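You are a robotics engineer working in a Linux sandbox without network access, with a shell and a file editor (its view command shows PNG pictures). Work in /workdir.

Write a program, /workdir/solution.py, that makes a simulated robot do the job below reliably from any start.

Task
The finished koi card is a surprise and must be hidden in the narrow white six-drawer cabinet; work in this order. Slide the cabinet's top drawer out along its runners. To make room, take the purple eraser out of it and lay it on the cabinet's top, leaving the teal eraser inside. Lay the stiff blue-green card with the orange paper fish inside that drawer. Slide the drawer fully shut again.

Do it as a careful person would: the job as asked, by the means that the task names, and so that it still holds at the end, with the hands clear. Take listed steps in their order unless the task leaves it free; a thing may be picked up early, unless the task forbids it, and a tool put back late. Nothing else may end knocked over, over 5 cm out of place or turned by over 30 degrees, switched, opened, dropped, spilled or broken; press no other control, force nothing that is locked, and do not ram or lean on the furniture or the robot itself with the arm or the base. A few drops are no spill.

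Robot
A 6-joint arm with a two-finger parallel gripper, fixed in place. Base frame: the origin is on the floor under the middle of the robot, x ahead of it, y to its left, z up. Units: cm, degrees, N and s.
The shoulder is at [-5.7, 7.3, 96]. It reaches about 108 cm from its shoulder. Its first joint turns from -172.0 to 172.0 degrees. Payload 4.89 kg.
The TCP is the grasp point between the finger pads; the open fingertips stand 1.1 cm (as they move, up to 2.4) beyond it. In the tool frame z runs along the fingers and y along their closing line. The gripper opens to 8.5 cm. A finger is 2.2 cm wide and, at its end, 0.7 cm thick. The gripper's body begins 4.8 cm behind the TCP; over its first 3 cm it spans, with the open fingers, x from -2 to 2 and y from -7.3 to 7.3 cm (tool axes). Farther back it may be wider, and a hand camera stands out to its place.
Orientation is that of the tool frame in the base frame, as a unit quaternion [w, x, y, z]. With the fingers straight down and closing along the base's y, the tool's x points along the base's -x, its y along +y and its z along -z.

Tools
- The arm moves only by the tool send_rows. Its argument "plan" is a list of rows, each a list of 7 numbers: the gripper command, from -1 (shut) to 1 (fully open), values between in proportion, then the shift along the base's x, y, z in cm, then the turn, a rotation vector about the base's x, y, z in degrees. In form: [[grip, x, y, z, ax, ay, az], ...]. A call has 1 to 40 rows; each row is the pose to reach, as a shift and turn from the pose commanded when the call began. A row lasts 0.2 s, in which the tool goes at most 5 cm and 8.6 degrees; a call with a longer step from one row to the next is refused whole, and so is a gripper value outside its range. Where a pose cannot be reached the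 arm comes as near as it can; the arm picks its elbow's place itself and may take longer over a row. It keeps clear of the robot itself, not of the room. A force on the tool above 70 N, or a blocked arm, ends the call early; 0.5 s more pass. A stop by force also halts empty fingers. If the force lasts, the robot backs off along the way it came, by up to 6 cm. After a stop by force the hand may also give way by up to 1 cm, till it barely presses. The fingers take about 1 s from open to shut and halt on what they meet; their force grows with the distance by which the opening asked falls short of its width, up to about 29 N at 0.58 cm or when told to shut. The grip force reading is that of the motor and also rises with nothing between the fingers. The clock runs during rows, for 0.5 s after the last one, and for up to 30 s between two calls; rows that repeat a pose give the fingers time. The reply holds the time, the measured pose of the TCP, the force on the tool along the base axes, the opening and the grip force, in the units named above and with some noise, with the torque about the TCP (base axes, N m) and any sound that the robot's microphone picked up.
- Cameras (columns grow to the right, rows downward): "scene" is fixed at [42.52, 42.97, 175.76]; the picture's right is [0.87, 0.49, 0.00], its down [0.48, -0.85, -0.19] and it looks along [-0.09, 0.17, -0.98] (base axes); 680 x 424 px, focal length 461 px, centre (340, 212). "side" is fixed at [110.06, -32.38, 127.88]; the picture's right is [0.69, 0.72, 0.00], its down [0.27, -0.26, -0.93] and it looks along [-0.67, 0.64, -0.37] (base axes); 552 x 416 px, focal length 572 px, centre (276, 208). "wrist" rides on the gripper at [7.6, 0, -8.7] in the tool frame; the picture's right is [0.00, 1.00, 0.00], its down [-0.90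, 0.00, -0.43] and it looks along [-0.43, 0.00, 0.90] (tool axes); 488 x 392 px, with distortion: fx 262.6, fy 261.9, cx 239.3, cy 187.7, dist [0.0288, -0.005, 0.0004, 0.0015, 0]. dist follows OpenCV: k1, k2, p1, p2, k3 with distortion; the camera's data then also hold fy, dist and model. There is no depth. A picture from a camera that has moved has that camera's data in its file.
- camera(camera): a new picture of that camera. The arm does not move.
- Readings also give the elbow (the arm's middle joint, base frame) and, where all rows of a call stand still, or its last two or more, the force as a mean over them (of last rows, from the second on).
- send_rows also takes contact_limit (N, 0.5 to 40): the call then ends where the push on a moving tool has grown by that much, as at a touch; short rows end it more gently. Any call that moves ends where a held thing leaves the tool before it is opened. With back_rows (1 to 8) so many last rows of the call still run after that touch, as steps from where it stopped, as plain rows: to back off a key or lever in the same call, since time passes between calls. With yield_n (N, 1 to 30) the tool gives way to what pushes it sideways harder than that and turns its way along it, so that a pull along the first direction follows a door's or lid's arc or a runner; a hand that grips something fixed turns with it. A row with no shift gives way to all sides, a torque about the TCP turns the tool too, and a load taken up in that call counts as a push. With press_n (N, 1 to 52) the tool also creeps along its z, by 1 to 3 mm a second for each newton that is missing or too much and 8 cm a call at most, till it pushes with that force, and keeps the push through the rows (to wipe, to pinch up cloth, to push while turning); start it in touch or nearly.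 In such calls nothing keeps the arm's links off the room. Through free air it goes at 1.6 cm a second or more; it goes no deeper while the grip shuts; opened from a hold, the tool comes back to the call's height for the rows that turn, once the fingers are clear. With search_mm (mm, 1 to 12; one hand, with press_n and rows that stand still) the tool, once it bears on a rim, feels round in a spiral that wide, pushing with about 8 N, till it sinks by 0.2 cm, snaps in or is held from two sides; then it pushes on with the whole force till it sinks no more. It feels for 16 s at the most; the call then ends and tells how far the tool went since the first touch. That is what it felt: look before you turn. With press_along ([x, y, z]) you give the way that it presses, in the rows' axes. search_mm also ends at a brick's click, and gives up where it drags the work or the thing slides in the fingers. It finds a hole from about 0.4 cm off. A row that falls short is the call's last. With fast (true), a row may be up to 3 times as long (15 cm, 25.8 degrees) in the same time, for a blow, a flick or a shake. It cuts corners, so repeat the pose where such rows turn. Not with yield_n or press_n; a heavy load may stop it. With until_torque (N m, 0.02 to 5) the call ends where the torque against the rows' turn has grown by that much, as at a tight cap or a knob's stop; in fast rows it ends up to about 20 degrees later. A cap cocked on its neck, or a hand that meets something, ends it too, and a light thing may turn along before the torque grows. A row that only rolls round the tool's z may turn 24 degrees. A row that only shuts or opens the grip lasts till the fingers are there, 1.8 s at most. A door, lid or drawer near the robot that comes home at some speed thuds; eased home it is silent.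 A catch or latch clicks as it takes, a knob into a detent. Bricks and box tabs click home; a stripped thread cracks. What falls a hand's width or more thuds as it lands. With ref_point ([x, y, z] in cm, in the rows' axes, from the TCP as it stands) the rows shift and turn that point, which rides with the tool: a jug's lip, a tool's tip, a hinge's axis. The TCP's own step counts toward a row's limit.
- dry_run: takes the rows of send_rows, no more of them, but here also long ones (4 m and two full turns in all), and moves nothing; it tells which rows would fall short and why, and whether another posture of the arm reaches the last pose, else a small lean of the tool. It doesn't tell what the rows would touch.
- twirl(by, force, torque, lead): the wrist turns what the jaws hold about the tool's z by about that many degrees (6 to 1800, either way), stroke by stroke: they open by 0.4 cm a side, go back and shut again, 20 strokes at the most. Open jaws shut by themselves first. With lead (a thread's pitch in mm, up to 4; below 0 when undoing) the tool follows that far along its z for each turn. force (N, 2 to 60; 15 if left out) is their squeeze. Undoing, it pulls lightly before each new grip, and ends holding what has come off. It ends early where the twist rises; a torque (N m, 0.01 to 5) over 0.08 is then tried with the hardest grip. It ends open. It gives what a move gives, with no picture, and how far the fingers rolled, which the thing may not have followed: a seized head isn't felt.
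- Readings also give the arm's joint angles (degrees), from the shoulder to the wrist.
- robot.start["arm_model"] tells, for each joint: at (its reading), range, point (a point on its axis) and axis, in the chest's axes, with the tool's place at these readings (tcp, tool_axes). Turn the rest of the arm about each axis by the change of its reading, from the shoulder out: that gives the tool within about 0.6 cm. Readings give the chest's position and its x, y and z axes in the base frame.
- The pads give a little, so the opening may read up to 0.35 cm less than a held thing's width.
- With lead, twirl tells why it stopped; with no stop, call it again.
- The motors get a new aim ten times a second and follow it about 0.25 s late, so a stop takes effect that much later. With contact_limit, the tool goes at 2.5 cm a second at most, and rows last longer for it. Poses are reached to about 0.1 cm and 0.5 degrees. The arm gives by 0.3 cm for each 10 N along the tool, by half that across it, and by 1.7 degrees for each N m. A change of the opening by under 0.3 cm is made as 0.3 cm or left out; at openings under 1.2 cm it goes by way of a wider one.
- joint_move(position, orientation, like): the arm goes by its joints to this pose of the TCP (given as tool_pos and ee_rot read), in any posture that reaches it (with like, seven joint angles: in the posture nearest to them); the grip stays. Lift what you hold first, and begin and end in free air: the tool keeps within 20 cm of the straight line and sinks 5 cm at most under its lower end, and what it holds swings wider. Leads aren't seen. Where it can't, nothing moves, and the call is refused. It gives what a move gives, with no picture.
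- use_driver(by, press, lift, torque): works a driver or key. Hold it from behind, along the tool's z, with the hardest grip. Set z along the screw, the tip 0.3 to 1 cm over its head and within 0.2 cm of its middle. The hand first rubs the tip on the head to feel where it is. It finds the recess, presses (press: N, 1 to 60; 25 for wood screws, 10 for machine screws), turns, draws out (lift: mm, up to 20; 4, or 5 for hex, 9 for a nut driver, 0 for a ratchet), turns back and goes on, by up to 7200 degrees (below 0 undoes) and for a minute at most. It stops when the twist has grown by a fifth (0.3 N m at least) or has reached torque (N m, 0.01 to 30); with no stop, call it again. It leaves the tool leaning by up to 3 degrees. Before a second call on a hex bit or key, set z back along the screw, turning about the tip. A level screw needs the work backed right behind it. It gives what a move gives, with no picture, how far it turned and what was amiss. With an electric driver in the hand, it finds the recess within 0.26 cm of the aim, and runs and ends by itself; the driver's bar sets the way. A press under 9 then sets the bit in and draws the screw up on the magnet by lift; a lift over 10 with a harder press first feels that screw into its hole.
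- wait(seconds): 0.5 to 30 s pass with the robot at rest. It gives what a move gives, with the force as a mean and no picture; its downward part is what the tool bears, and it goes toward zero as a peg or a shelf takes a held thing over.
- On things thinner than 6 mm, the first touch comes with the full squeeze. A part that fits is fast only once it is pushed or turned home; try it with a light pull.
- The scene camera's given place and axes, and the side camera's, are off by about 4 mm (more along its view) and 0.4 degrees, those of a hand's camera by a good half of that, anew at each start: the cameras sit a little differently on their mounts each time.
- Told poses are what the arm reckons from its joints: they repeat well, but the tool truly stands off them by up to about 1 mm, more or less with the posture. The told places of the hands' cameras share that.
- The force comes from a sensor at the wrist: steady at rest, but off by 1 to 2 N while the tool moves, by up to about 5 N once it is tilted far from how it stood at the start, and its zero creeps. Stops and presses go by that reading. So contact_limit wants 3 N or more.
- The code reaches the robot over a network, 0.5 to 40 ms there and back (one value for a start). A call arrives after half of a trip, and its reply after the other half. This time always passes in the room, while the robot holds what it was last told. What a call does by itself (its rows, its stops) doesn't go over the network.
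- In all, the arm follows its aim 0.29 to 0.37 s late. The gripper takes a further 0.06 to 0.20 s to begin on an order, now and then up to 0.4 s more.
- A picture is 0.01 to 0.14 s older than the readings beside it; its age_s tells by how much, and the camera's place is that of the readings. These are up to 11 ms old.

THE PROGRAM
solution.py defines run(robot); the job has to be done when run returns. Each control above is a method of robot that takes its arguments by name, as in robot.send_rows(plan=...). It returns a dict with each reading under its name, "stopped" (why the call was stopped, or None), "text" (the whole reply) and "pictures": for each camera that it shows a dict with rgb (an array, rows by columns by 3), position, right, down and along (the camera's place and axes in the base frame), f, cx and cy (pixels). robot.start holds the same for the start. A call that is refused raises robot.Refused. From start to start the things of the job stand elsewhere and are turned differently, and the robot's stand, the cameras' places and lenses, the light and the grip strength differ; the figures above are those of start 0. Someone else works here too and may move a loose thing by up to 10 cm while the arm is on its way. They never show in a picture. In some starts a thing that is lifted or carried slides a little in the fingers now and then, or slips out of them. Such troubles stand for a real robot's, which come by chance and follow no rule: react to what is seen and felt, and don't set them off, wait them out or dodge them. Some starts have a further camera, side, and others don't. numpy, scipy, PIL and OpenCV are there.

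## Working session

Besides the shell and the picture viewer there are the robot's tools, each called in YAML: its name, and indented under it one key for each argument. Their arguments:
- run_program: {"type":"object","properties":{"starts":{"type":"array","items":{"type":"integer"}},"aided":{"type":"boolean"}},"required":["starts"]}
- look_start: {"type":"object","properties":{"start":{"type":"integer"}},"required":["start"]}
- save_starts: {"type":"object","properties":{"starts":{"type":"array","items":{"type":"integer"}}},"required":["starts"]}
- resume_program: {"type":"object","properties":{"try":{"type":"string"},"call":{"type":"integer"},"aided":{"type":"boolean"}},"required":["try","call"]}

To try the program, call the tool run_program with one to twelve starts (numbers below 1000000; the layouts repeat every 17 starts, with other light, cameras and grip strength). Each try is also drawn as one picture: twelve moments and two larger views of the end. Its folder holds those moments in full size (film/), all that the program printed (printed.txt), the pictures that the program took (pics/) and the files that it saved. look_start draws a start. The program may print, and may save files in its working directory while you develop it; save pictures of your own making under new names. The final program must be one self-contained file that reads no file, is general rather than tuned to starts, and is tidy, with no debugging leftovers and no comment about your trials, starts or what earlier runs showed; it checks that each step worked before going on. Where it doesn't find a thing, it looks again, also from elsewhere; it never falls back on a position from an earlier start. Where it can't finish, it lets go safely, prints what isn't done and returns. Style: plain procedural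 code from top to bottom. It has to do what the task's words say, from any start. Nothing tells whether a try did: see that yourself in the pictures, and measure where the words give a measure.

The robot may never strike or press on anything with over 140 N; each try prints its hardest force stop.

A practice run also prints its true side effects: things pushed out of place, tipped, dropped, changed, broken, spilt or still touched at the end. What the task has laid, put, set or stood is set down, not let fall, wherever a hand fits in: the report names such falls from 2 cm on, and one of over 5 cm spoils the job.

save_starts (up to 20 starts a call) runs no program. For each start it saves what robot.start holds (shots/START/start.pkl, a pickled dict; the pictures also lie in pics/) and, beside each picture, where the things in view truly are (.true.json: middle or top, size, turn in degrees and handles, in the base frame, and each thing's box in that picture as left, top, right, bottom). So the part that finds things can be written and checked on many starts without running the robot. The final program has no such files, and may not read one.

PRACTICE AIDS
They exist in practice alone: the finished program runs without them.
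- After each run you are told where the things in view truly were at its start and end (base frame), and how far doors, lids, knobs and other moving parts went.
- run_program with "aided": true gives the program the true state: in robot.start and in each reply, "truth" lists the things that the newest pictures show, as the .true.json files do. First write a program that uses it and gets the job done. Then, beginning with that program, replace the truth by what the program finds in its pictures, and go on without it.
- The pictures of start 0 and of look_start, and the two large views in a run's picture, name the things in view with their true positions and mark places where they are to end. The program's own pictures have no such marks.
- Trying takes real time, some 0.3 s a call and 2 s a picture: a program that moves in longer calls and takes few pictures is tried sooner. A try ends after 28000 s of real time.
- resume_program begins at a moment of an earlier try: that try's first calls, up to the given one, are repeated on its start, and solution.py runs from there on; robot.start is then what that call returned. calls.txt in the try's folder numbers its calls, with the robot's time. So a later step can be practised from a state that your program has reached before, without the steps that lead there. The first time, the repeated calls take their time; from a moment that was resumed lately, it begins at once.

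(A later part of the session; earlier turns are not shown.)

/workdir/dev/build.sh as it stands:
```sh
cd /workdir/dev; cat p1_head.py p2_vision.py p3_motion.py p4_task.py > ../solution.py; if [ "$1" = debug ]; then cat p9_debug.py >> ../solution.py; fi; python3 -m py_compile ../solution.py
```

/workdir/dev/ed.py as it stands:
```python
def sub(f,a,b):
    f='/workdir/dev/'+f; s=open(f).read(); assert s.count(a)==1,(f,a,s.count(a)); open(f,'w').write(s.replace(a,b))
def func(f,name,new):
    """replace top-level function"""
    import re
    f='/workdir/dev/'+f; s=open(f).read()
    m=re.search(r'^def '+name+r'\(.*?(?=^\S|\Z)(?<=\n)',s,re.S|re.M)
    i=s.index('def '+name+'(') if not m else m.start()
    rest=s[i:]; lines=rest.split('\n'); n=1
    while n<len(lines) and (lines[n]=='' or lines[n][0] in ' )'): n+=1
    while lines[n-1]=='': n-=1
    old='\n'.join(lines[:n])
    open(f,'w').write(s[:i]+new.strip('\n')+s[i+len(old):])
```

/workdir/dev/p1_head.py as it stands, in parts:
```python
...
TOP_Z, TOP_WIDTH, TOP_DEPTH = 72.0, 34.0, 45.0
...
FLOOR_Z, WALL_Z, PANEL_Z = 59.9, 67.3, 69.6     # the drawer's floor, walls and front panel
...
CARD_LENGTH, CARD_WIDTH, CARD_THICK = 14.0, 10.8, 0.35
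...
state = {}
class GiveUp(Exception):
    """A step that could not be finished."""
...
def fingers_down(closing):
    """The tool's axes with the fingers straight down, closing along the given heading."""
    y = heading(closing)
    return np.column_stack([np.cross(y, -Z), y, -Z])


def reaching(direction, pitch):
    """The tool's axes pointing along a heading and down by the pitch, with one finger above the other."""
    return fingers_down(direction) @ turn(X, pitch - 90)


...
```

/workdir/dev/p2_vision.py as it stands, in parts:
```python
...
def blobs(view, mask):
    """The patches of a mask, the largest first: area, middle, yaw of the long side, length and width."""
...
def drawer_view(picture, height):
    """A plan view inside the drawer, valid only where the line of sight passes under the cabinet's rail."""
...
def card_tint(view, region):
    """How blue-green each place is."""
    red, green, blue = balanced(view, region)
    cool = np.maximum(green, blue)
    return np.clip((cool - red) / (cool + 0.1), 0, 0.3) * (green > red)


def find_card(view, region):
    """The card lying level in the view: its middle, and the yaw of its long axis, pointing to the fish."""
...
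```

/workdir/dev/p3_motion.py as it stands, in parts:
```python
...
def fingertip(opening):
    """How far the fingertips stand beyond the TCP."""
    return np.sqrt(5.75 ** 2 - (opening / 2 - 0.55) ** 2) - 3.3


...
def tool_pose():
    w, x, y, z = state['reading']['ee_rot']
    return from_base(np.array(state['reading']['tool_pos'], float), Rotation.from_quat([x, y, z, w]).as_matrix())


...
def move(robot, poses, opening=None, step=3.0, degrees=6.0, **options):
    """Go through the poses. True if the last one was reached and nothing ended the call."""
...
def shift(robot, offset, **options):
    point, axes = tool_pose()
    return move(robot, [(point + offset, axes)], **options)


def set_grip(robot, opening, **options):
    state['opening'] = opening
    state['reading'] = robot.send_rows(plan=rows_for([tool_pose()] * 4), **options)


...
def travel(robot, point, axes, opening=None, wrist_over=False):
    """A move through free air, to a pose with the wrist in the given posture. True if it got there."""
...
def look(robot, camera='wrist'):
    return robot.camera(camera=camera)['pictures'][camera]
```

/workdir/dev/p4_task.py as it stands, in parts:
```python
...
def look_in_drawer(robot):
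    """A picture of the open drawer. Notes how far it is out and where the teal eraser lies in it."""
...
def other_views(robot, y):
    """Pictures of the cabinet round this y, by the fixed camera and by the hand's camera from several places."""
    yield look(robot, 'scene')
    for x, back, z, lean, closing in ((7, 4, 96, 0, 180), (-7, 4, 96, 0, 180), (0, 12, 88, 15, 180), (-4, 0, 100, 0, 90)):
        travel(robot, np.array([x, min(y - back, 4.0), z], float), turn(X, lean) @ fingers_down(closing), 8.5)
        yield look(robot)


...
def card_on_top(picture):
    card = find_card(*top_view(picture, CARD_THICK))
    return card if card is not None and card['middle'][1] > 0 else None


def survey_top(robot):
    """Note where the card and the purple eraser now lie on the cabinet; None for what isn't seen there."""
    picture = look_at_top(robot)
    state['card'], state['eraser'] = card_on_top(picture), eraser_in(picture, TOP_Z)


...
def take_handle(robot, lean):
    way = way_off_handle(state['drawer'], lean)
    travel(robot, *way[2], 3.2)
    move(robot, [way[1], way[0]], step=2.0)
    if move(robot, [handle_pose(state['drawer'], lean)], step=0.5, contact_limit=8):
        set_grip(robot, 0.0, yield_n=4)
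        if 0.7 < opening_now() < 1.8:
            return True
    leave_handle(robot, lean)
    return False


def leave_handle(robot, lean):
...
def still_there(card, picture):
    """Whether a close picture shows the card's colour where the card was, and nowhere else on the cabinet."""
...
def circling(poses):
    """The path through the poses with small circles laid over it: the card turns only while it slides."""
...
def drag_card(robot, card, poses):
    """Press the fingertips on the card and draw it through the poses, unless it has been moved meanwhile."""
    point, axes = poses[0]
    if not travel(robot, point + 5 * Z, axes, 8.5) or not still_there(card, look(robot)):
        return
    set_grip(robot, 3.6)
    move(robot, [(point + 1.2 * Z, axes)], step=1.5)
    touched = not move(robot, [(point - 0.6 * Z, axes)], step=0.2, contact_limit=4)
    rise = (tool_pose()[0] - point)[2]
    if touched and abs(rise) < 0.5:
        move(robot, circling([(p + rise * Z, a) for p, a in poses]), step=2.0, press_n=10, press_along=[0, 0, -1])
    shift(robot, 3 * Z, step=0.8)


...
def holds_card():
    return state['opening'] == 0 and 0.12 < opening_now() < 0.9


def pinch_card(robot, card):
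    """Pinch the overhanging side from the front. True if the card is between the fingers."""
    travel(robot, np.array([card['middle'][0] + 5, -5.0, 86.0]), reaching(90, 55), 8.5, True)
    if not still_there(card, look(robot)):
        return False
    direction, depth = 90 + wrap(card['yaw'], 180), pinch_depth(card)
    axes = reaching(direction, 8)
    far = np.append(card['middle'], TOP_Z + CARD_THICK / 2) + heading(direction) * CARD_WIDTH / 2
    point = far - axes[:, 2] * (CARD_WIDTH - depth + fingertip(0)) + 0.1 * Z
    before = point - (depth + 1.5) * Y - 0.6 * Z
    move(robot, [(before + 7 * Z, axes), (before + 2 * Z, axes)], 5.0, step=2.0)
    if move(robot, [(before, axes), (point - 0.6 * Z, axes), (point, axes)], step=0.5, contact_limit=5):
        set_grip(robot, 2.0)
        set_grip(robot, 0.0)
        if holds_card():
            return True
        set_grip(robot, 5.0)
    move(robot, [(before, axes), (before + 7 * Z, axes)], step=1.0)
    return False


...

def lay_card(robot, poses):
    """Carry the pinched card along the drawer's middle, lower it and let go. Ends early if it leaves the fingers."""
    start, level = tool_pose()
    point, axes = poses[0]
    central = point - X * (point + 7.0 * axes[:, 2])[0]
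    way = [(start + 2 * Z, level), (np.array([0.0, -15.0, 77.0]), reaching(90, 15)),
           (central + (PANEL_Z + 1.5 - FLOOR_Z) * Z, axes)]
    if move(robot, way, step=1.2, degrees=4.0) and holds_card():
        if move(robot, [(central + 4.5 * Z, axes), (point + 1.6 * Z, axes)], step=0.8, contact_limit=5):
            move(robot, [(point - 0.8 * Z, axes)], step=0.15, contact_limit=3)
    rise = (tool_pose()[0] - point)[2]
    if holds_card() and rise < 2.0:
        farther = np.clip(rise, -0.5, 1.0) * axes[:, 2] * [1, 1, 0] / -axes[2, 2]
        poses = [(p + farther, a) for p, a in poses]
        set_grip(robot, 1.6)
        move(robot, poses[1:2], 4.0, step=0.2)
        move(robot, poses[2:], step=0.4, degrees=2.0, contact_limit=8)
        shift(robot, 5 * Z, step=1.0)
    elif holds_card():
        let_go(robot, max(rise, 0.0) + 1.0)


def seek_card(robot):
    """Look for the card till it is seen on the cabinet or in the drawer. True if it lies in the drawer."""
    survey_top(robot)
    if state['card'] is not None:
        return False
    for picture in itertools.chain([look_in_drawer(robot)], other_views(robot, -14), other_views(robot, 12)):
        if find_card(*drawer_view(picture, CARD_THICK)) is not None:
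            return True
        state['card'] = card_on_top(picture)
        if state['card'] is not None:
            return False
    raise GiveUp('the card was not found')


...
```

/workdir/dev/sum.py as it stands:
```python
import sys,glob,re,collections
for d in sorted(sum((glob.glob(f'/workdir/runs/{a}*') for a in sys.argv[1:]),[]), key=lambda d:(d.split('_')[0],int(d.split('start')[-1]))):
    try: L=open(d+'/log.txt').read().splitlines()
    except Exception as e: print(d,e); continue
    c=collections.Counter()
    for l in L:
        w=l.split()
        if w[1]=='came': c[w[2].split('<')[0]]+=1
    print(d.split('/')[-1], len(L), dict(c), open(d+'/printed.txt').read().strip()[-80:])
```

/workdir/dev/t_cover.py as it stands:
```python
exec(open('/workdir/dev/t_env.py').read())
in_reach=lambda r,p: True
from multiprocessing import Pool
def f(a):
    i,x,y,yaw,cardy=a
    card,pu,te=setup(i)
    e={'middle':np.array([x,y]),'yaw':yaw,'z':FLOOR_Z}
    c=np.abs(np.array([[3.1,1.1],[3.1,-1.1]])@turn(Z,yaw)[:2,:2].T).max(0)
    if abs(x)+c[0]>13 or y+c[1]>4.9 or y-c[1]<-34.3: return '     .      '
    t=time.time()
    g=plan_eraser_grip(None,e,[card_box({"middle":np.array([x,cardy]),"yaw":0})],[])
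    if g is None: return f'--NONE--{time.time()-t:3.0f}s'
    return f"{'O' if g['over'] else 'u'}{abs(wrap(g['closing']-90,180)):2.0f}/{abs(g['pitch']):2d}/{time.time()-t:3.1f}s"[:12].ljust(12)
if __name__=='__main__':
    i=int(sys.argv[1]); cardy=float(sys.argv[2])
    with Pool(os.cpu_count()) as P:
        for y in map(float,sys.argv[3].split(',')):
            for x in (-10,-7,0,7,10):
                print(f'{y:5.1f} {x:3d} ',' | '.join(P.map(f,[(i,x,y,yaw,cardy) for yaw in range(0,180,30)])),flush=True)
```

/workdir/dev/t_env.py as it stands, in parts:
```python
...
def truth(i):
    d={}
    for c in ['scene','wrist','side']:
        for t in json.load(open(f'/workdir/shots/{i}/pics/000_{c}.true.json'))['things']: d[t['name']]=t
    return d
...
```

```bash
cd /workdir/dev && python3 - <<'E'
import sys; sys.path.insert(0,'/workdir/dev')
from ed import *
sub('p4_task.py','''    if touched and abs(rise) < 0.5:
        move(robot, circling(''','''    if touched and abs(rise) < 0.5 and still_there(card, look(robot)):
        move(robot, circling(''')
sub('p4_task.py','''def pinch_card(robot, card):''','''def leave_card(robot):
    """Open the fingers at the cabinet's edge and draw them off the card."""
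    set_grip(robot, 5.0)
    point, axes = tool_pose()
    move(robot, [(point - 5 * Y - 0.6 * Z, axes), (point - 5 * Y + 6 * Z, axes)], step=1.0)


def pinch_card(robot, card):''')
sub('p4_task.py','''            return True
        set_grip(robot, 5.0)
    move(robot, [(before, axes), (before + 7 * Z, axes)], step=1.0)
    return False
''','''            return True
    leave_card(robot)
    return False
''')
func('p4_task.py','lay_card','''
def lay_card(robot, poses):
    """Carry the pinched card along the drawer's middle, lower it and let go. If it can't go down, put it back."""
    start, level = tool_pose()
    point, axes = poses[0]
    central = point - X * (point + 7.0 * axes[:, 2])[0]
    way = [(start + 2 * Z, level), (np.array([0.0, -15.0, 77.0]), reaching(90, 15)),
           (central + (PANEL_Z + 1.5 - FLOOR_Z) * Z, axes)]
    if move(robot, way, step=1.2, degrees=4.0) and holds_card():
        if move(robot, [(central + 4.5 * Z, axes), (point + 1.6 * Z, axes)], step=0.8, contact_limit=5):
            move(robot, [(point - 0.8 * Z, axes)], step=0.15, contact_limit=3)
    rise = (tool_pose()[0] - point)[2]
    if holds_card() and rise < 2.0:
        farther = np.clip(rise, -0.5, 1.0) * axes[:, 2] * [1, 1, 0] / -axes[2, 2]
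        poses = [(p + farther, a) for p, a in poses]
        set_grip(robot, 1.6)
        move(robot, poses[1:2], 4.0, step=0.2)
        move(robot, poses[2:], step=0.4, degrees=2.0, contact_limit=8)
        shift(robot, 5 * Z, step=1.0)
    elif holds_card():
        if not move(robot, way[::-1], step=1.2, degrees=4.0) and holds_card():
            raise GiveUp('the card is stuck on its way')
        move(robot, [(start, level)], step=0.2, contact_limit=3)
        leave_card(robot)
''')
func('p4_task.py','seek_card','''
def settle_card(robot):
    """Whether the card is in the drawer. If it doesn't lie level there, the fingertips ease it down."""
    for _ in range(2):
        view, floor = drawer_view(look_in_drawer(robot), CARD_THICK)
        if find_card(view, floor) is not None:
            return True
        patches = blobs(view, (card_tint(view, floor) > 0.14) & floor)
        if not patches or patches[0]['area'] < 30:
            return False
        place = np.clip(patches[0]['middle'], (-7.5, 10 - state['drawer']), (7.5, -8))
        travel(robot, np.append(place, TOP_Z + 6), fingers_down(90), 1.5)
        move(robot, [(np.append(place, FLOOR_Z + 1.0 + fingertip(1.5)), fingers_down(90))], step=0.4, contact_limit=5)
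    return True


def seek_card(robot):
    """Look for the card till it is seen on the cabinet or in the drawer. True if it lies in the drawer."""
    survey_top(robot)
    if state['card'] is not None:
        return False
    if settle_card(robot):
        return True
    for picture in itertools.chain(other_views(robot, -14), other_views(robot, 12)):
        state['card'] = card_on_top(picture)
        if state['card'] is not None or find_card(*drawer_view(picture, CARD_THICK)) is not None:
            return state['card'] is None
    raise GiveUp('the card was not found')
''')
E
sed -i 's/^    g=plan_eraser_grip\(.*\)$/    try: g=plan_eraser_grip\1\n    except GiveUp: g=None/' t_cover.py; grep -n plan_eraser t_cover.py; bash build.sh debug; time python3 t_cover.py 0 12 -32,-28,-6,-2,1.5
```

```text
11:    try: g=plan_eraser_grip(None,e,[card_box({"middle":np.array([x,cardy]),"yaw":0})],[])
-32.0 -10       .       |      .       |      .       |      .       |      .       |      .      
-32.0  -7  u75/62/2.1s  |      .       |      .       |      .       |      .       |      .      
-32.0   0  u90/12/0.4s  |      .       |      .       |      .       |      .       |      .      
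-32.0   7  u75/62/2.2s  |      .       |      .       |      .       |      .       |      .      
-32.0  10       .       |      .       |      .       |      .       |      .       |      .      
-28.0 -10       .       |      .       | u30/53/6.4s  | u75/53/2.2s  | u75/53/2.3s  |      .      
-28.0  -7  u 0/ 0/0.0s  | u 0/24/0.1s  | u 0/24/0.2s  | u 0/ 0/0.2s  | u 0/ 0/0.3s  | u 0/ 0/0.3s 
-28.0   0  u 0/ 0/0.0s  | u 0/24/0.1s  | u 0/ 0/0.0s  | u 0/ 0/0.0s  | u 0/ 0/0.0s  | u 0/24/0.1s 
-28.0   7  u 0/ 0/0.0s  | u 0/ 0/0.3s  | u 0/ 0/0.3s  | u 0/ 0/0.2s  | u 0/24/0.2s  | u 0/24/0.1s 
-28.0  10       .       |      .       | u75/44/2.3s  | u75/44/2.3s  | u15/62/5.1s  |      .      
 -6.0 -10       .       |      .       | u75/44/2.8s  | u75/44/2.8s  | u30/53/6.6s  |      .      
 -6.0  -7  u30/24/1.2s  | u 0/12/0.3s  | u 0/ 0/0.1s  | u 0/12/0.2s  | u 0/24/0.1s  | u 0/24/0.1s 
 -6.0   0  u30/24/1.0s  | u 0/24/0.1s  | u 0/12/0.1s  | u 0/12/0.0s  | u 0/12/0.0s  | u 0/24/0.1s 
 -6.0   7  u30/24/1.0s  | u 0/24/0.1s  | u 0/24/0.2s  | u 0/12/0.3s  | u 0/12/0.5s  | u15/12/1.0s 
 -6.0  10       .       |      .       | u30/44/8.3s  | u75/44/3.0s  | u75/44/3.0s  |      .      
 -2.0 -10       .       |      .       | --NONE--  2s | --NONE--  2s | u15/53/6.2s  |      .      
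 -2.0  -7  u45/44/5.5s  | u90/44/3.4s  | u30/24/2.4s  | u 0/24/0.3s  | u 0/35/0.1s  | u30/35/0.7s 
 -2.0   0  u90/35/1.0s  | u30/35/0.5s  | u 0/35/0.1s  | u 0/35/0.1s  | u 0/35/0.1s  | u30/35/0.5s 
 -2.0   7  O30/62/4.6s  | u30/35/0.7s  | u 0/35/0.1s  | u 0/24/0.5s  | u30/35/2.2s  | u90/35/3.7s 
 -2.0  10       .       |      .       | O15/62/6.9s  | O75/62/2.2s  | O75/62/2.3s  |      .      
  1.5 -10       .       |      .       | --NONE--  2s | --NONE--  2s | u 0/44/4.3s  |      .      
  1.5  -7  --NONE--  3s | --NONE--  3s | u30/35/3.5s  | u 0/35/2.5s  | u15/35/1.0s  | u30/44/5.2s 
  1.5   0  u90/35/3.2s  | u60/35/5.5s  | u30/35/0.9s  | u 0/35/0.1s  | u30/35/0.8s  | u60/35/5.0s 
  1.5   7  O60/62/2.4s  | O30/53/4.9s  | u15/35/0.9s  | u15/35/2.6s  | O30/44/3.0s  | O90/62/2.4s 
  1.5  10       .       |      .       | O15/62/4.2s  | --NONE--  2s | --NONE--  2s |      .      
real	1m53.159s
user	2m44.369s
sys	0m11.474s
```

```bash
cd /workdir && cat dev/x_rake.py; cat runs/011_start6/printed.txt | head -30; ls runs | grep -v "^01[3-8]"  | tail -12 | tr '\n' ' '
```

```text
def run(robot):
    robot = _Log(robot)
    state.update(_pk.load(open('/workdir/runs/010_start6/c17.pkl', 'rb'))['state'])
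    def truth():
        r = robot.camera(camera='wrist')
        out = []
        for t in r['truth']:
            if t['name'] == 'eraser':
                p = from_base(np.array(t['centre']), np.eye(3))[0]
                out.append((p.round(1).tolist(), round(wrap(t['yaw'] + 45)), t['tilt']))
            if t['name'] == 'top paper cabinet drawer': out.append(t['now'])
        return out
    for pitch, force, opening, off in ((48, 4, 0, 0), (48, 8, 0, 0), (30, 5, 0, 1.8), (0, 5, 0, 1.8), (0, 5, 0, -1.5)):
        look_in_drawer(robot)
        t = truth(); print('before', t)
        e = min((x for x in t if isinstance(x, tuple)), key=lambda x: x[0][0])
        place = np.array(e[0][:2]) + off * heading(e[1])[:2]
        axes = fingers_down(180) @ turn(Y, -pitch)
        if axes[1, 2] < 0: axes = fingers_down(180) @ turn(Y, pitch)
        lowest = np.array([-1.1 * np.sign(round(axes[2, 0], 3)), 0, fingertip(opening)])
        c = np.append(place, FLOOR_Z + 1.2) - axes @ lowest
        print('clear', clearance(hand_shape(opening), [(c, axes), (c + 1.2 * Z, axes)], furniture() + [cabinet_top(), card_box(state['card'])]), arm_fits([(c, axes)]))
        back = c - 8 * Y + 1.2 * Z
        travel(robot, np.append(back[:2], 84), axes, opening)
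        move(robot, [(back + 4 * Z, axes)], step=2)
        move(robot, [(back, axes), (c + 1.0 * Z, axes)], step=1, contact_limit=6)
        move(robot, [(c - 0.6 * Z, axes)], step=0.15, contact_limit=3)
        p = tool_pose()[0]
        move(robot, [(p - 4 * Y, axes)], step=0.4, press_n=force, press_along=[0, 0, -1])
        r = state['reading']
        print(pitch, force, 'rise', (p - c).round(2), 'F', (state['axes'].T @ r['force']).round(1))
        move(robot, [(tool_pose()[0] + 1.5 * Z, axes), (back - 2 * Y + Z, axes)], step=1)
    look_in_drawer(robot); print(truth())
before [36.2, ([-4.5, 1.0, 60.5], -144, 0), ([6.7, 2.3, 60.5], -25, 0)]
clear 1.7344127129577196 False
48 4 rise [-0.08 -3.71  1.44] F [-0.4  0.7 -0.7]
before [33.38, ([-4.5, 3.9, 60.5], -144, 0), ([6.8, 5.2, 60.5], -26, 0)]
clear -0.39641613137167653 False
48 8 rise [-0.05 -7.91  2.26] F [-0.2  0.6 -0.7]
before [33.29, ([-4.5, 4.0, 60.5], -144, 0), ([6.8, 5.2, 60.5], -25, 0)]
clear -1.3710106258546666 True
30 5 rise [-0.01 -1.73  0.93] F [-0.3  0.3  0.4]
before [33.29, ([-4.5, 4.0, 60.5], -144, 0), ([6.8, 5.2, 60.5], -25, 0)]
clear -1.7390661570677437 True
0 5 rise [-0.04 -4.83  1.21] F [0.1 0.5 0.5]
before [33.29, ([-4.5, 4.0, 60.5], -144, 0), ([6.8, 5.2, 60.5], -25, 0)]
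clear -1.7390661570677437 True
0 5 rise [-0.05 -6.83  1.22] F [-0.6  0.3  0.9]
[33.29, ([-4.5, 4.0, 60.5], -144, 0), ([6.8, 5.2, 60.5], -25, 0)]
010_start0 010_start11 010_start12 010_start2 010_start4 010_start6 011_start6 012_start11 012_start3 012_start5 012_start6 012_start7 
```

```bash
cd /workdir/dev && cat > p8_faults.py <<'E'


_run2 = run
def run(robot):
    import json
    names = [t for t in robot.start['truth'] if t['name'] == 'koi slider card'][0]['centre']
    table = json.loads(FAULTS)
    fault = min(table, key=lambda k: np.linalg.norm(np.array(table[k]) - names[:2]))
    print('fault', fault)
    g = globals(); count = {}
    def once(name, new, times=1):
        old = g[name]
        def f(*a, **k):
            count[name] = count.get(name, 0) + 1
            return (new(old, *a, **k) if count[name] <= times else old(*a, **k))
        g[name] = f
    def boom(old, *a, **k): raise GiveUp('fault')
    if fault == 'block':
        once('plan_laying', lambda old, d: [(p - 7.5 * Y, a) for p, a in old(d)])
    if fault == 'lean':
        def lean(old, robot, poses):
            s, l = tool_pose()
            move(robot, [(s + 2 * Z, l), (np.array([0, -15, 77.]), reaching(90, 15)), (np.array([4.5, -23, 77.]), reaching(0, 15)), (np.array([5.5, -23, 74.]), reaching(0, 25))], step=1.2, degrees=4)
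            set_grip(robot, 6.0); shift(robot, -5 * X)
        once('lay_card', lean)
    if fault == 'early':
        def early(old, robot, poses):
            s, l = tool_pose()
            move(robot, [(s + 0.3 * Z - 4.5 * Y, l)], step=1.2, degrees=4)
            set_grip(robot, 8.5); shift(robot, -8 * Y)
        once('lay_card', early)
    if fault == 'hold_eraser': once('plan_eraser_place', boom)
    if fault == 'hold_card':
        def mid(old, robot, poses):
            s, l = tool_pose()
            move(robot, [(s + 2 * Z, l), (np.array([0, -15, 77.]), reaching(90, 15)), (np.array([-4.9, -23, 78.4]), reaching(0, 45))], step=1.2, degrees=4)
            raise GiveUp('fault')
        once('lay_card', mid)
    if fault == 'blind':
        once('cabinet_guesses', lambda old, p: [], 3)
        once('eraser_in', lambda old, p, z: None, 16)
        old_ct = g['card_on_top']; n = [0]
        def ct(p):
            if state['drawer'] > 20 and state['eraser'] is not None:
                n[0] += 1
                if n[0] < 8: return None
            return old_ct(p)
        g['card_on_top'] = ct
    _run2(robot)
E
cat > faults.sh <<'E'
# usage: faults.sh name:layout ...
cd /workdir/dev; bash build.sh debug; python3 - "$@" <<'P'
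import sys,json
exec(open('/workdir/dev/t_env.py').read())
t={a.split(':')[0]:truth(int(a.split(':')[1])%17)['koi slider card']['centre'][:2] for a in sys.argv[1:]}
open('/workdir/solution.py','a').write('\nFAULTS = %r\n'%json.dumps(t)+open('/workdir/dev/p8_faults.py').read())
P
E
bash faults.sh block:136 lean:137 early:138 hold_eraser:139 hold_card:140 blind:141; tail -50 ../solution.py | head -5
```

```text
FAULTS = '{"block": [41.1, 81.3], "lean": [28.0, 84.7], "early": [42.7, 75.4], "hold_eraser": [27.8, 83.8], "hold_card": [21.8, 85.1], "blind": [34.3, 85.1]}'


_run2 = run
def run(robot):
```

run_program:
  starts: [136,137,138,139,140,141]
  aided: true

```text
start 136: the program ran to its end; ended at 356 s after 129 calls; force stops 0; side effects: none; picture: runs/019_start136/film.png
truly, at the start (base frame, cm): top paper cabinet drawer middle [32.0, 87.9, 62.6], slid to 0.0 (shut 0.0, open 36.5); paper cabinet top top [32.0, 97.1, 72.0], turned 0.0 degrees; koi slider card middle [41.1, 81.3, 72.2], turned -35.0 degrees; paper koi middle [38.0, 84.0, 72.5], slid to 0.0 (shut 0.0, open 8.6)
truly, at the end (base frame, cm): top paper cabinet drawer middle [32.0, 87.9, 62.6], slid to -0.0 (shut 0.0, open 36.5); eraser middle [23.0, 86.5, 72.6], turned 36.0 degrees; paper cabinet top top [32.0, 97.1, 72.0], turned 0.0 degrees; koi slider card middle [37.7, 87.3, 60.1], turned -90.0 degrees; tape roll middle [32.0, 108.0, 74.3], turned 0.0 degrees; plywood square middle [64.0, 90.0, 78.2], turned 3.0 degrees; tape roll middle [25.6, 108.0, 74.3], turned 0.0 degrees; tape roll middle [38.4, 108.0, 74.3], turned 0.0 degrees; stamp platform lid middle [72.5, 73.4, 89.4], turned to 105.0 degrees (shut -1.0, open 105.0); marker cap middle [62.6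, 103.3, 91.2], turned 0.0 degrees; tape stand middle [32.0, 108.0, 74.7], turned 0.0 degrees; paper koi middle [38.1, 91.4, 60.4], slid to 0.04 (shut 0.0, open 8.6); tape roll middle [19.2, 108.0, 74.3], turned 0.0 degrees; tape roll middle [44.8, 108.0, 74.3], turned 0.0 degrees; marker cap middle [60.2, 107.5, 91.2], turned 0.0 degrees; marker middle [62.6, 103.3, 85.8], turned 0.0 degrees
truly, parts that move: top paper cabinet drawer slides from 0 (shut) to 365 (open) mm: 0 at the start, 0 to 362.2 on the way, -0 at the end; paper koi slides from 0 (shut) to 86 (open) mm: 0 at the start, 0 to 0.4 on the way, 0.4 at the end; stamp platform lid turns from -1 (shut) to 105 (open) degrees: 105 at the start, 105 to 105 on the way, 105 at the end; second paper cabinet drawer slides from 0 (shut) to 365 (open) mm: 0 at the start, 0 to 0 on the way, 0 at the end; third paper cabinet drawer slides from 0 (shut) to 365 (open) mm: 0 at the start, 0 to 0 on the way, 0 at the end; fourth paper cabinet drawer slides from 0 (shut) to 365 (open) mm: 0 at the start, 0 to 0 on the way, 0 at the end
fault block
Done: the purple eraser lies on the cabinet and the card is shut in the top drawer.

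start 137: the program ran to its end; ended at 245 s after 87 calls; force stops 0; side effects: slider card was dropped, not set down; koi slider card was let fall 5 cm into its place; picture: runs/019_start137/film.png
truly, at the start (base frame, cm): top paper cabinet drawer middle [32.0, 82.9, 62.6], slid to 0.0 (shut 0.0, open 36.5); paper cabinet top top [32.0, 92.1, 72.0], turned 0.0 degrees; koi slider card middle [28.0, 84.7, 72.2], turned -124.0 degrees
truly, at the end (base frame, cm): top paper cabinet drawer middle [32.0, 82.9, 62.6], slid to 0.0 (shut 0.0, open 36.5); eraser middle [41.0, 81.2, 72.6], turned -14.0 degrees; paper cabinet top top [32.0, 92.1, 72.0], turned 0.0 degrees; koi slider card middle [39.2, 82.7, 60.1], turned 92.0 degrees; paper koi middle [38.9, 78.6, 60.4], slid to 0.03 (shut 0.0, open 8.6); plywood square middle [64.0, 85.0, 78.2], turned 3.0 degrees; tape roll middle [32.0, 103.0, 74.3], turned 0.0 degrees; stamp platform lid middle [72.5, 68.4, 89.4], turned to 105.0 degrees (shut -1.0, open 105.0); tape roll middle [38.4, 103.0, 74.3], turned 0.0 degrees; tape roll middle [25.6, 103.0, 74.3], turned 0.0 degrees; tape stand middle [32.0, 103.0, 74.7], turned 0.0 degrees; tape roll middle [44.8, 103.0, 74.3], turned 0.0 degrees; tape roll middle [19.2, 103.0, 74.3], turned 0.0 degrees
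truly, parts that move: top paper cabinet drawer slides from 0 (shut) to 365 (open) mm: 0 at the start, 0 to 365 on the way, 0 at the end; paper koi slides from 0 (shut) to 86 (open) mm: 0 at the start, 0 to 0.3 on the way, 0.3 at the end; stamp platform lid turns from -1 (shut) to 105 (open) degrees: 105 at the start, 105 to 105 on the way, 105 at the end; second paper cabinet drawer slides from 0 (shut) to 365 (open) mm: 0 at the start, 0 to 0 on the way, 0 at the end; third paper cabinet drawer slides from 0 (shut) to 365 (open) mm: 0 at the start, 0 to 0 on the way, 0 at the end; fourth paper cabinet drawer slides from 0 (shut) to 365 (open) mm: 0 at the start, 0 to 0 on the way, 0 at the end
fault lean
Done: the purple eraser lies on the cabinet and the card is shut in the top drawer.

start 138: the program ran to its end; ended at 251 s after 101 calls; force stops 0; side effects: slider card was dropped, not set down; koi slider card was let fall 10 cm into its place; picture: runs/019_start138/film.png
truly, at the start (base frame, cm): top paper cabinet drawer middle [37.0, 82.9, 62.6], slid to 0.0 (shut 0.0, open 36.5); paper cabinet top top [37.0, 92.1, 72.0], turned 0.0 degrees; koi slider card middle [42.7, 75.4, 72.2], turned 96.0 degrees
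truly, at the end (base frame, cm): top paper cabinet drawer middle [37.0, 82.9, 62.6], slid to -0.0 (shut 0.0, open 36.5); eraser middle [33.6, 87.4, 72.6], turned 169.0 degrees; paper cabinet top top [37.0, 92.1, 72.0], turned 0.0 degrees; koi slider card middle [41.5, 98.0, 60.9], turned 160.0 degrees; plywood square middle [69.0, 85.0, 78.2], turned 3.0 degrees; stamp platform lid middle [77.5, 68.4, 89.4], turned to 105.0 degrees (shut -1.0, open 105.0); tape roll middle [37.0, 103.0, 74.3], turned 0.0 degrees; tape roll middle [43.4, 103.0, 74.3], turned 0.0 degrees; marker cap middle [67.6, 98.3, 91.2], turned 0.0 degrees; tape roll middle [30.6, 103.0, 74.3], turned 0.0 degrees; tape stand middle [37.0, 103.0, 74.7], turned 0.0 degrees; marker cap middle [65.2, 102.5, 91.2], turned 0.0 degrees; tape roll middle [49.8, 103.0, 74.3], turned 0.0 degrees; tape roll middle [24.2, 103.0, 74.3], turned 0.0 degrees; marker middle [67.6, 98.3, 85.8], turned 0.0 degrees
truly, parts that move: top paper cabinet drawer slides from 0 (shut) to 365 (open) mm: 0 at the start, 0 to 365 on the way, -0 at the end; paper koi slides from 0 (shut) to 86 (open) mm: 0 at the start, 0 to 0.4 on the way, 0.4 at the end; stamp platform lid turns from -1 (shut) to 105 (open) degrees: 105 at the start, 105 to 105 on the way, 105 at the end; second paper cabinet drawer slides from 0 (shut) to 365 (open) mm: 0 at the start, 0 to 0 on the way, 0 at the end; third paper cabinet drawer slides from 0 (shut) to 365 (open) mm: 0 at the start, 0 to 0 on the way, 0 at the end; fourth paper cabinet drawer slides from 0 (shut) to 365 (open) mm: 0 at the start, 0 to 0 on the way, 0 at the end
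fault early
Done: the purple eraser lies on the cabinet and the card is shut in the top drawer.

start 139: the program ran to its end; ended at 100 s after 32 calls; force stops 0; side effects: none; picture: runs/019_start139/film.png
truly, at the start (base frame, cm): top paper cabinet drawer middle [32.0, 77.9, 62.6], slid to 0.0 (shut 0.0, open 36.5); paper cabinet top top [32.0, 87.1, 72.0], turned 0.0 degrees; koi slider card middle [27.8, 83.8, 72.2], turned -70.0 degrees; stamp platform middle [72.5, 51.5, 79.1], turned 0.0 degrees
truly, at the end (base frame, cm): top paper cabinet drawer middle [32.0, 41.7, 62.6], slid to 36.25 (shut 0.0, open 36.5); eraser middle [29.4, 55.3, 60.5], turned 164.0 degrees; paper cabinet top top [32.0, 87.1, 72.0], turned 0.0 degrees; koi slider card middle [27.8, 83.8, 72.2], turned -70.0 degrees; top paper cabinet drawer inside top [32.0, 49.9, 59.9], turned 0.0 degrees; eraser middle [39.0, 57.5, 60.5], turned -26.0 degrees; paper koi middle [26.7, 87.8, 72.5], slid to 0.0 (shut 0.0, open 8.6); second paper cabinet drawer middle [32.0, 77.9, 51.3], slid to 0.0 (shut 0.0, open 36.5); plywood square middle [64.0, 80.0, 78.2], turned 3.0 degrees; tape roll middle [32.0, 98.0, 74.3], turned 0.0 degrees; stamp platform middle [72.5, 51.5, 79.1], turned 0.0 degrees; tape roll middle [25.6, 98.0, 74.3], turned 0.0 degrees; tape stand middle [32.0, 98.0, 74.7], turned 0.0 degrees; stamp platform lid middle [72.5, 63.4, 89.4], turned to 105.0 degrees (shut -1.0, open 105.0); tape roll middle [38.4, 98.0, 74.3], turned 0.0 degrees; tape roll middle [19.2, 98.0, 74.3], turned 0.0 degrees
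truly, parts that move: top paper cabinet drawer slides from 0 (shut) to 365 (open) mm: 0 at the start, 0 to 362.5 on the way, 362.5 at the end; paper koi slides from 0 (shut) to 86 (open) mm: 0 at the start, 0 to 0 on the way, 0 at the end; stamp platform lid turns from -1 (shut) to 105 (open) degrees: 105 at the start, 105 to 105 on the way, 105 at the end; second paper cabinet drawer slides from 0 (shut) to 365 (open) mm: 0 at the start, 0 to 0 on the way, 0 at the end; third paper cabinet drawer slides from 0 (shut) to 365 (open) mm: 0 at the start, 0 to 0 on the way, 0 at the end; fourth paper cabinet drawer slides from 0 (shut) to 365 (open) mm: 0 at the start, 0 to 0 on the way, 0 at the end
fault hold_eraser
Stopped: fault. Not done: lay the purple eraser on the cabinet, lay the card in the drawer, shut the drawer.

start 140: the program ran to its end; ended at 191 s after 70 calls; force stops 0; side effects: none; picture: runs/019_start140/film.png
truly, at the start (base frame, cm): top paper cabinet drawer middle [32.0, 82.9, 62.6], slid to 0.0 (shut 0.0, open 36.5); paper cabinet top top [32.0, 92.1, 72.0], turned 0.0 degrees; koi slider card middle [21.8, 85.1, 72.2], turned 2.0 degrees; stamp platform middle [72.5, 56.5, 79.1], turned 0.0 degrees
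truly, at the end (base frame, cm): top paper cabinet drawer middle [32.0, 46.6, 62.6], slid to 36.36 (shut 0.0, open 36.5); eraser middle [37.0, 81.1, 72.6], turned -168.0 degrees; paper cabinet top top [32.0, 92.1, 72.0], turned 0.0 degrees; koi slider card middle [30.2, 46.3, 60.1], turned -91.0 degrees; top paper cabinet drawer inside top [32.0, 54.8, 59.9], turned 0.0 degrees; paper koi middle [30.6, 50.4, 60.4], slid to 0.01 (shut 0.0, open 8.6); eraser middle [35.9, 65.6, 60.5], turned -26.0 degrees
truly, parts that move: top paper cabinet drawer slides from 0 (shut) to 365 (open) mm: 0 at the start, 0 to 363.6 on the way, 363.6 at the end; paper koi slides from 0 (shut) to 86 (open) mm: 0 at the start, 0 to 0.1 on the way, 0.1 at the end; stamp platform lid turns from -1 (shut) to 105 (open) degrees: 105 at the start, 105 to 105 on the way, 105 at the end; second paper cabinet drawer slides from 0 (shut) to 365 (open) mm: 0 at the start, 0 to 0 on the way, 0 at the end; third paper cabinet drawer slides from 0 (shut) to 365 (open) mm: 0 at the start, 0 to 0 on the way, 0 at the end; fourth paper cabinet drawer slides from 0 (shut) to 365 (open) mm: 0 at the start, 0 to 0 on the way, 0 at the end
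fault hold_card
Stopped: fault. Not done: lay the card in the drawer, shut the drawer.

start 141: the program ran to its end; ended at 346 s after 150 calls; force stops 0; side effects: none; picture: runs/019_start141/film.png
truly, at the start (base frame, cm): top paper cabinet drawer middle [37.0, 82.9, 62.6], slid to 0.0 (shut 0.0, open 36.5); paper cabinet top top [37.0, 92.1, 72.0], turned 0.0 degrees; koi slider card middle [34.3, 85.1, 72.2], turned -3.0 degrees; paper koi middle [30.2, 85.7, 72.5], slid to 0.0 (shut 0.0, open 8.6)
truly, at the end (base frame, cm): top paper cabinet drawer middle [37.0, 82.9, 62.6], slid to -0.0 (shut 0.0, open 36.5); eraser middle [48.4, 80.8, 72.6], turned 150.0 degrees; paper cabinet top top [37.0, 92.1, 72.0], turned 0.0 degrees; koi slider card middle [44.4, 82.2, 60.1], turned -90.0 degrees; plywood square middle [69.0, 85.0, 78.2], turned 3.0 degrees; tape roll middle [37.0, 103.0, 74.3], turned 0.0 degrees; stamp platform lid middle [77.5, 68.4, 89.4], turned to 105.0 degrees (shut -1.0, open 105.0); tape roll middle [30.6, 103.0, 74.3], turned 0.0 degrees; tape roll middle [43.4, 103.0, 74.3], turned 0.0 degrees; marker cap middle [67.6, 98.3, 91.2], turned 0.0 degrees; tape stand middle [37.0, 103.0, 74.7], turned 0.0 degrees; paper koi middle [44.8, 86.3, 60.4], slid to 0.01 (shut 0.0, open 8.6); tape roll middle [24.2, 103.0, 74.3], turned 0.0 degrees; tape roll middle [49.8, 103.0, 74.3], turned 0.0 degrees; marker cap middle [65.2, 102.5, 91.2], turned 0.0 degrees; marker middle [67.6, 98.3, 85.8], turned 0.0 degrees
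truly, parts that move: top paper cabinet drawer slides from 0 (shut) to 365 (open) mm: 0 at the start, 0 to 365 on the way, -0 at the end; paper koi slides from 0 (shut) to 86 (open) mm: 0 at the start, 0 to 0.1 on the way, 0.1 at the end; stamp platform lid turns from -1 (shut) to 105 (open) degrees: 105 at the start, 105 to 105 on the way, 105 at the end; second paper cabinet drawer slides from 0 (shut) to 365 (open) mm: 0 at the start, 0 to 0 on the way, 0 at the end; third paper cabinet drawer slides from 0 (shut) to 365 (open) mm: 0 at the start, 0 to 0 on the way, 0 at the end; fourth paper cabinet drawer slides from 0 (shut) to 365 (open) mm: 0 at the start, 0 to 0 on the way, 0 at the end
fault blind
Done: the purple eraser lies on the cabinet and the card is shut in the top drawer.
```

```bash
cd /workdir && python3 dev/sum.py 019 | cut -c1-190; for s in 136 137 138; do echo == $s; grep "lay_card\|lean\|early\|settle\|leave_card" runs/019_start$s/log.txt | grep -v "swing\|travel" | sed 's/<hide_card//; s/era([^)]*)//g; s/<f</</' | cut -c1-150 | head -9; done; echo; tail -5 runs/019_start139/log.txt | cut -c1-150;  tail -4 runs/019_start140/log.txt | cut -c1-150; grep -h "STOP\|SHORT" runs/019_start141/log.txt | grep -v touch | cut -c1-200; grep "came other\|came find" runs/019_start141/log.txt | cut -c1-60 | awk '{print $1,$3}' | tr '\n' ' '
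```

```text
019_start136 129 {'find_cabinet': 1, 'look_at_top': 9, 'look_in_drawer': 5, 'close_in': 1, 'drag_card': 7, 'pinch_card': 2} e: the purple eraser lies on the cabinet and the card is shut in t
019_start137 87 {'find_cabinet': 1, 'look_at_top': 6, 'look_in_drawer': 4, 'close_in': 1, 'drag_card': 4, 'pinch_card': 1} e: the purple eraser lies on the cabinet and the card is shut in th
019_start138 101 {'find_cabinet': 1, 'look_at_top': 8, 'look_in_drawer': 4, 'close_in': 1, 'drag_card': 7, 'pinch_card': 1} e: the purple eraser lies on the cabinet and the card is shut in t
019_start139 32 {'find_cabinet': 1, 'look_at_top': 1, 'look_in_drawer': 2, 'close_in': 1} y the purple eraser on the cabinet, lay the card in the drawer, shut the drawer.
019_start140 70 {'find_cabinet': 1, 'look_at_top': 4, 'look_in_drawer': 3, 'close_in': 1, 'drag_card': 4, 'pinch_card': 1} hold_card
Stopped: fault. Not done: lay the card in the drawer, shut the drawer.
019_start141 150 {'find_cabinet': 4, 'look_at_top': 10, 'look_in_drawer': 5, 'other_views': 16, 'close_in': 1, 'drag_card': 8, 'pinch_card': 1} e: the purple eraser lies on the cabinet and t
== 136
  4 dry_ in_reach<choose_lean<open_drawer every row is in reach
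 79 send lay_card t188 p(-2.7,-23.70,77.88) F(1,-0,-2.1) w0.36 g18 koi(-0.6,-21.2,74.1,-47,t50)
 80 send lay_card t192 p(-4.9,-30.60,78.44) F(2,-1,-3.1) w0.36 g17 koi(-1.4,-30.8,74.9,-90,t45)
 81 send lay_card t194 p(-5.0,-30.68,77.06) F(2,-1,-2.5) w0.36 g18 STOP 4: touch koi(-1.4,-30.9,73.5,-90,t44)
 82 send lay_card t202 p(-0.9,-18.11,77.28) F(2,-2,-1.7) w0.36 g18 koi(-0.1,-13.8,74.8,-13,t31)
 83 send lay_card t207 p(1.6,-3.17,75.67) F(3,-3,-2.3) w0.36 g18 koi(1.7,1.8,75.0,0,t8)
 84 send lay_card t210 p(1.8,-3.12,73.75) F(3,-3,-2.2) w0.36 g18
 85 send set_grip<leave_card<lay_card t212 p(1.8,-3.12,73.75) F(3,-3,-1.8) w5.0 g0
 86 send leave_card<lay_card t216 p(1.7,-8.14,79.77) F(3,-3,-2.0) w5.0 g0
== 137
  4 dry_ in_reach<choose_lean<open_drawer every row is in reach
 65 send lean<f t167 p(2.3,-19.05,77.07) F(2,-0,-1.6) w0.36 g29 koi(5.4,-15.9,73.8,136,t37)
 66 send lean<f t174 p(5.4,-22.96,73.95) F(1,-0,-0.2) w0.36 g28 koi(10.3,-22.9,71.6,91,t25)
 67 send set_grip<lean<f t176 p(5.4,-22.96,73.94) F(1,-0,0.0) w6.0 g0 koi(7.1,-22.8,60.1,92,t0)
 68 send shift<lean<f t177 p(0.5,-22.99,73.95) F(2,0,-0.5) w6.0 g0
 75 came look_in_drawer<settle_card<seek_card<hide_ca  koi(7.1,-22.8,60.1,92,t0) 
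== 138
  4 dry_ in_reach<choose_lean<open_drawer every row is in reach
 80 send early<f t186 p(5.1,-7.64,73.97) F(-1,-1,-0.1) w0.35 g24 koi(4.5,-2.6,73.3,-179,t8)
 81 send set_grip<early<f t188 p(5.1,-7.64,73.95) F(-1,-1,0.1) w8.51 g0 koi(4.6,-4.0,71.2,180,t13)
 82 send shift<early<f t189 p(5.1,-15.64,73.99) F(-1,-0,-0.2) w8.51 g0 koi(4.0,-7.5,60.9,160,t9) 
 89 came look_in_drawer<settle_card<seek_card<hide_ca koi(4.0,-7.5,60.9,160,t9)

 28 send shift<let_go t84 p(-2.6,-9.10,65.25) F(-0,-0,-0.5) w2.21 g21 era(-2.5,-9.1,63.1,164,t0)
 29 send shift<let_go t87 p(-2.6,-9.21,62.61) F(1,-0,0.7) w2.21 g21 STOP 11: touch
 30 send set_grip<let_go t89 p(-2.6,-9.22,62.61) F(0,-0,0.2) w4.72 g0
 31 send shift<let_go t92 p(-2.6,-9.20,66.05) F(0,-1,-0.9) w4.72 g0
 32 send let_go t100 p(-2.7,-9.18,84.08) F(0,-0,-0.3) w4.72 g0
 67 send shift<let_go t180 p(-4.9,-22.96,67.58) F(-2,-0,0.2) w0.36 g25 STOP 39: touch koi(-1.0,-22.8,63.8,-90,t44)
 68 send set_grip<let_go t182 p(-4.9,-22.96,67.58) F(-1,-0,-0.8) w2.88 g0 koi(-1.4,-22.9,63.3,-90,t37)
 69 send shift<let_go t184 p(-7.3,-22.92,70.08) F(-1,-0,-1.3) w2.88 g0 koi(-1.8,-22.8,60.1,-91,t0)
 70 send let_go t191 p(-7.4,-22.93,83.98) F(-1,-0,-0.8) w2.88 g0
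1 find_cabinet 3 find_cabinet 5 find_cabinet 7 find_cabinet 28 other_views<seek_eraser<take_out_eraser 30 other_views<seek_eraser<take_out_eraser 32 other_views<seek_eraser<take_out_eraser 34 other_views<seek_eraser<take_out_eraser 36 other_views<seek_eraser<take_out_eraser 37 other_views<seek_eraser<take_out_eraser 39 other_views<seek_eraser<take_out_eraser 41 other_views<seek_eraser<take_out_eraser 43 other_views<seek_eraser<take_out_eraser 45 other_views<seek_eraser<take_out_eraser 64 other_views<seek_card<hide_card 66 other_views<seek_card<hide_card 68 other_views<seek_card<hide_card 70 other_views<seek_card<hide_card 72 other_views<seek_card<hide_card 73 other_views<seek_card<hide_card 
```

```bash
cd /workdir && bash dev/build.sh && awk 'length>120 {print FILENAME": "FNR": "$0}' dev/p[1-4]*.py; cat dev/t_vis.py | head -30; ls shots | tr '\n' ' '; python3 - <<'E'
import ast,collections
src=open('/workdir/solution.py').read(); t=ast.parse(src)
used=collections.Counter(n.id for n in ast.walk(t) if isinstance(n,ast.Name) and isinstance(n.ctx,ast.Load))
for n in t.body:
    if isinstance(n,ast.FunctionDef):
        if not used[n.name] and n.name!='run': print('unused func',n.name)
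        loads={x.id for x in ast.walk(n) if isinstance(x,ast.Name) and isinstance(x.ctx,ast.Load)}
        stores={x.id for x in ast.walk(n) if isinstance(x,ast.Name) and isinstance(x.ctx,ast.Store)}|{a.arg for a in n.args.args}
        if stores-loads-{'_'}: print(n.name,'unused',stores-loads-{'_'})
        top={m.name for m in t.body if isinstance(m,ast.FunctionDef)}
        if stores&top: print(n.name,'shadows',stores&top)
    if isinstance(n,ast.Assign):
        for x in ast.walk(n.targets[0]):
            if isinstance(x,ast.Name) and not used[x.id]: print('unused const',x.id)
E
```

```text
dev/p2_vision.py: 213:     return {'middle': middle, 'yaw': wrap(yaw + (180 if along[fish].mean() < 0 else 0)), 'fish': abs(along[fish].mean())}
dev/p3_motion.py: 125:             free = joints[3] > 12 and abs(joints[6]) < high[6] - 8 and (joints[5] < -12 if wrist_over else joints[5] > 12)
dev/p3_motion.py: 188:     return [[float(value) for value in (grip, *(state['axes'] @ (p - point)), *(state['axes'] @ rotation_between(axes, a)))]
dev/p4_task.py: 20:     for x, back, z, lean, closing in ((7, 4, 96, 0, 180), (-7, 4, 96, 0, 180), (0, 12, 88, 15, 180), (-4, 0, 100, 0, 90)):
dev/p4_task.py: 419:             axes = fingers_down(closing) @ turn(Y, -pitch) if pitch < 35 else fingers_down(closing - 180) @ turn(Y, pitch)
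dev/p4_task.py: 436:     places = np.column_stack([view['x'][tinted], view['y'][tinted], np.full(tinted.sum(), TOP_Z), np.zeros(tinted.sum())])
dev/p4_task.py: 446:     return [(point + min(1.0, (k + 1) / 2, (count - 1 - k) / 2) * heading(60 * k), axes) for k, (point, axes) in enumerate(path)]
dev/p4_task.py: 481:         routes = [route[:-1] for route in card_routes(card, [eraser_box(state['eraser'])] if state['eraser'] else [])[:2]]
dev/p4_task.py: 549:     options = itertools.product((0, 45, 90), (45, 55, 65), np.arange(-6.0, 6.1, 1.0), np.arange(front + 7, back - 6, 1.0))
dev/p4_task.py: 551:     for direction, pitch, x, y in sorted(options, key=lambda o: o[0] / 45 + (o[1] - 45) / 5 + abs(o[2] - 4) / 4 + abs(o[3] - front - 11) / 4):
import sys,pickle,json,time
exec(open('p1_head.py').read()+open('p2_vision.py').read())
np.set_printoptions(precision=2,suppress=True,linewidth=200)
def truth(i):
    d={}
    for c in ['scene','wrist','side']:
        for t in json.load(open(f'/workdir/shots/{i}/pics/000_{c}.true.json'))['things']: d[t['name']]=t
    return d
for i in range(17):
    s=pickle.load(open(f'/workdir/shots/{i}/start.pkl','rb')); T=truth(i)
    yaw=T['paper cabinet top']['yaw']; o=np.array(T['paper cabinet top']['top'])*[1,1,0]-22.5*heading(yaw+90)
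    t=time.time(); G=cabinet_guesses(s['pictures']['scene']); t=time.time()-t
    g=G[0]; line=f"{i:2d} {t:.1f}s coarse {(g[0]-o)[:2]} {wrap(g[1]-yaw):.0f} {[round(x[2],2) for x in G]}"
    state['origin'],state['axes']=g[0],turn(Z,g[1])
    p=pickle.load(open(f'/workdir/data/top_{i}.pkl','rb'))['pictures']['wrist']
    ok=refine_cabinet(p)
    line+=f" fine {ok} {(state['origin']-o)[:2]} {wrap(np.degrees(np.arctan2(state['axes'][1,0],state['axes'][0,0]))-yaw):.2f}"
    for pp in (p,s['pictures']['scene']):
        c=find_card(*top_view(pp,CARD_THICK)); k=T['koi slider card']
        if c: line+=f" | card {to_base(np.append(c['middle'],0),np.eye(3))[0][:2]-k['centre'][:2]} {wrap(c['yaw']+yaw-k['yaw']-180):.1f} {c['seen'].sum():.1f}"
        else: line+=' | none'
    print(line)
0 1 10 11 12 13 14 15 16 2 3 4 5 6 7 8 9 rectangle_candidates shadows {'shift'}
blobs unused {'count'}
arm_at shadows {'shift'}
```

save_starts:
  starts: [2000,2001,2002,2003,2004,2005,2006,2007,2008,2009,2010,2011,2012,2013,2014,2015,2016,2017,2018,2019]

```text
shots/2000: start.pkl, pics/000_scene.true.json, pics/000_wrist.true.json, pics/000_side.true.json
shots/2001: start.pkl, pics/000_scene.true.json, pics/000_wrist.true.json, pics/000_side.true.json
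shots/2002: start.pkl, pics/000_scene.true.json, pics/000_wrist.true.json, pics/000_side.true.json
shots/2003: start.pkl, pics/000_scene.true.json, pics/000_wrist.true.json, pics/000_side.true.json
shots/2004: start.pkl, pics/000_scene.true.json, pics/000_wrist.true.json, pics/000_side.true.json
shots/2005: start.pkl, pics/000_scene.true.json, pics/000_wrist.true.json, pics/000_side.true.json
shots/2006: start.pkl, pics/000_scene.true.json, pics/000_wrist.true.json, pics/000_side.true.json
shots/2007: start.pkl, pics/000_scene.true.json, pics/000_wrist.true.json, pics/000_side.true.json
shots/2008: start.pkl, pics/000_scene.true.json, pics/000_wrist.true.json, pics/000_side.true.json
shots/2009: start.pkl, pics/000_scene.true.json, pics/000_wrist.true.json, pics/000_side.true.json
shots/2010: start.pkl, pics/000_scene.true.json, pics/000_wrist.true.json, pics/000_side.true.json
shots/2011: start.pkl, pics/000_scene.true.json, pics/000_wrist.true.json, pics/000_side.true.json
shots/2012: start.pkl, pics/000_scene.true.json, pics/000_wrist.true.json, pics/000_side.true.json
shots/2013: start.pkl, pics/000_scene.true.json, pics/000_wrist.true.json, pics/000_side.true.json
shots/2014: start.pkl, pics/000_scene.true.json, pics/000_wrist.true.json, pics/000_side.true.json
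shots/2015: start.pkl, pics/000_scene.true.json, pics/000_wrist.true.json, pics/000_side.true.json
shots/2016: start.pkl, pics/000_scene.true.json, pics/000_wrist.true.json, pics/000_side.true.json
shots/2017: start.pkl, pics/000_scene.true.json, pics/000_wrist.true.json, pics/000_side.true.json
shots/2018: start.pkl, pics/000_scene.true.json, pics/000_wrist.true.json, pics/000_side.true.json
shots/2019: start.pkl, pics/000_scene.true.json, pics/000_wrist.true.json, pics/000_side.true.json
```

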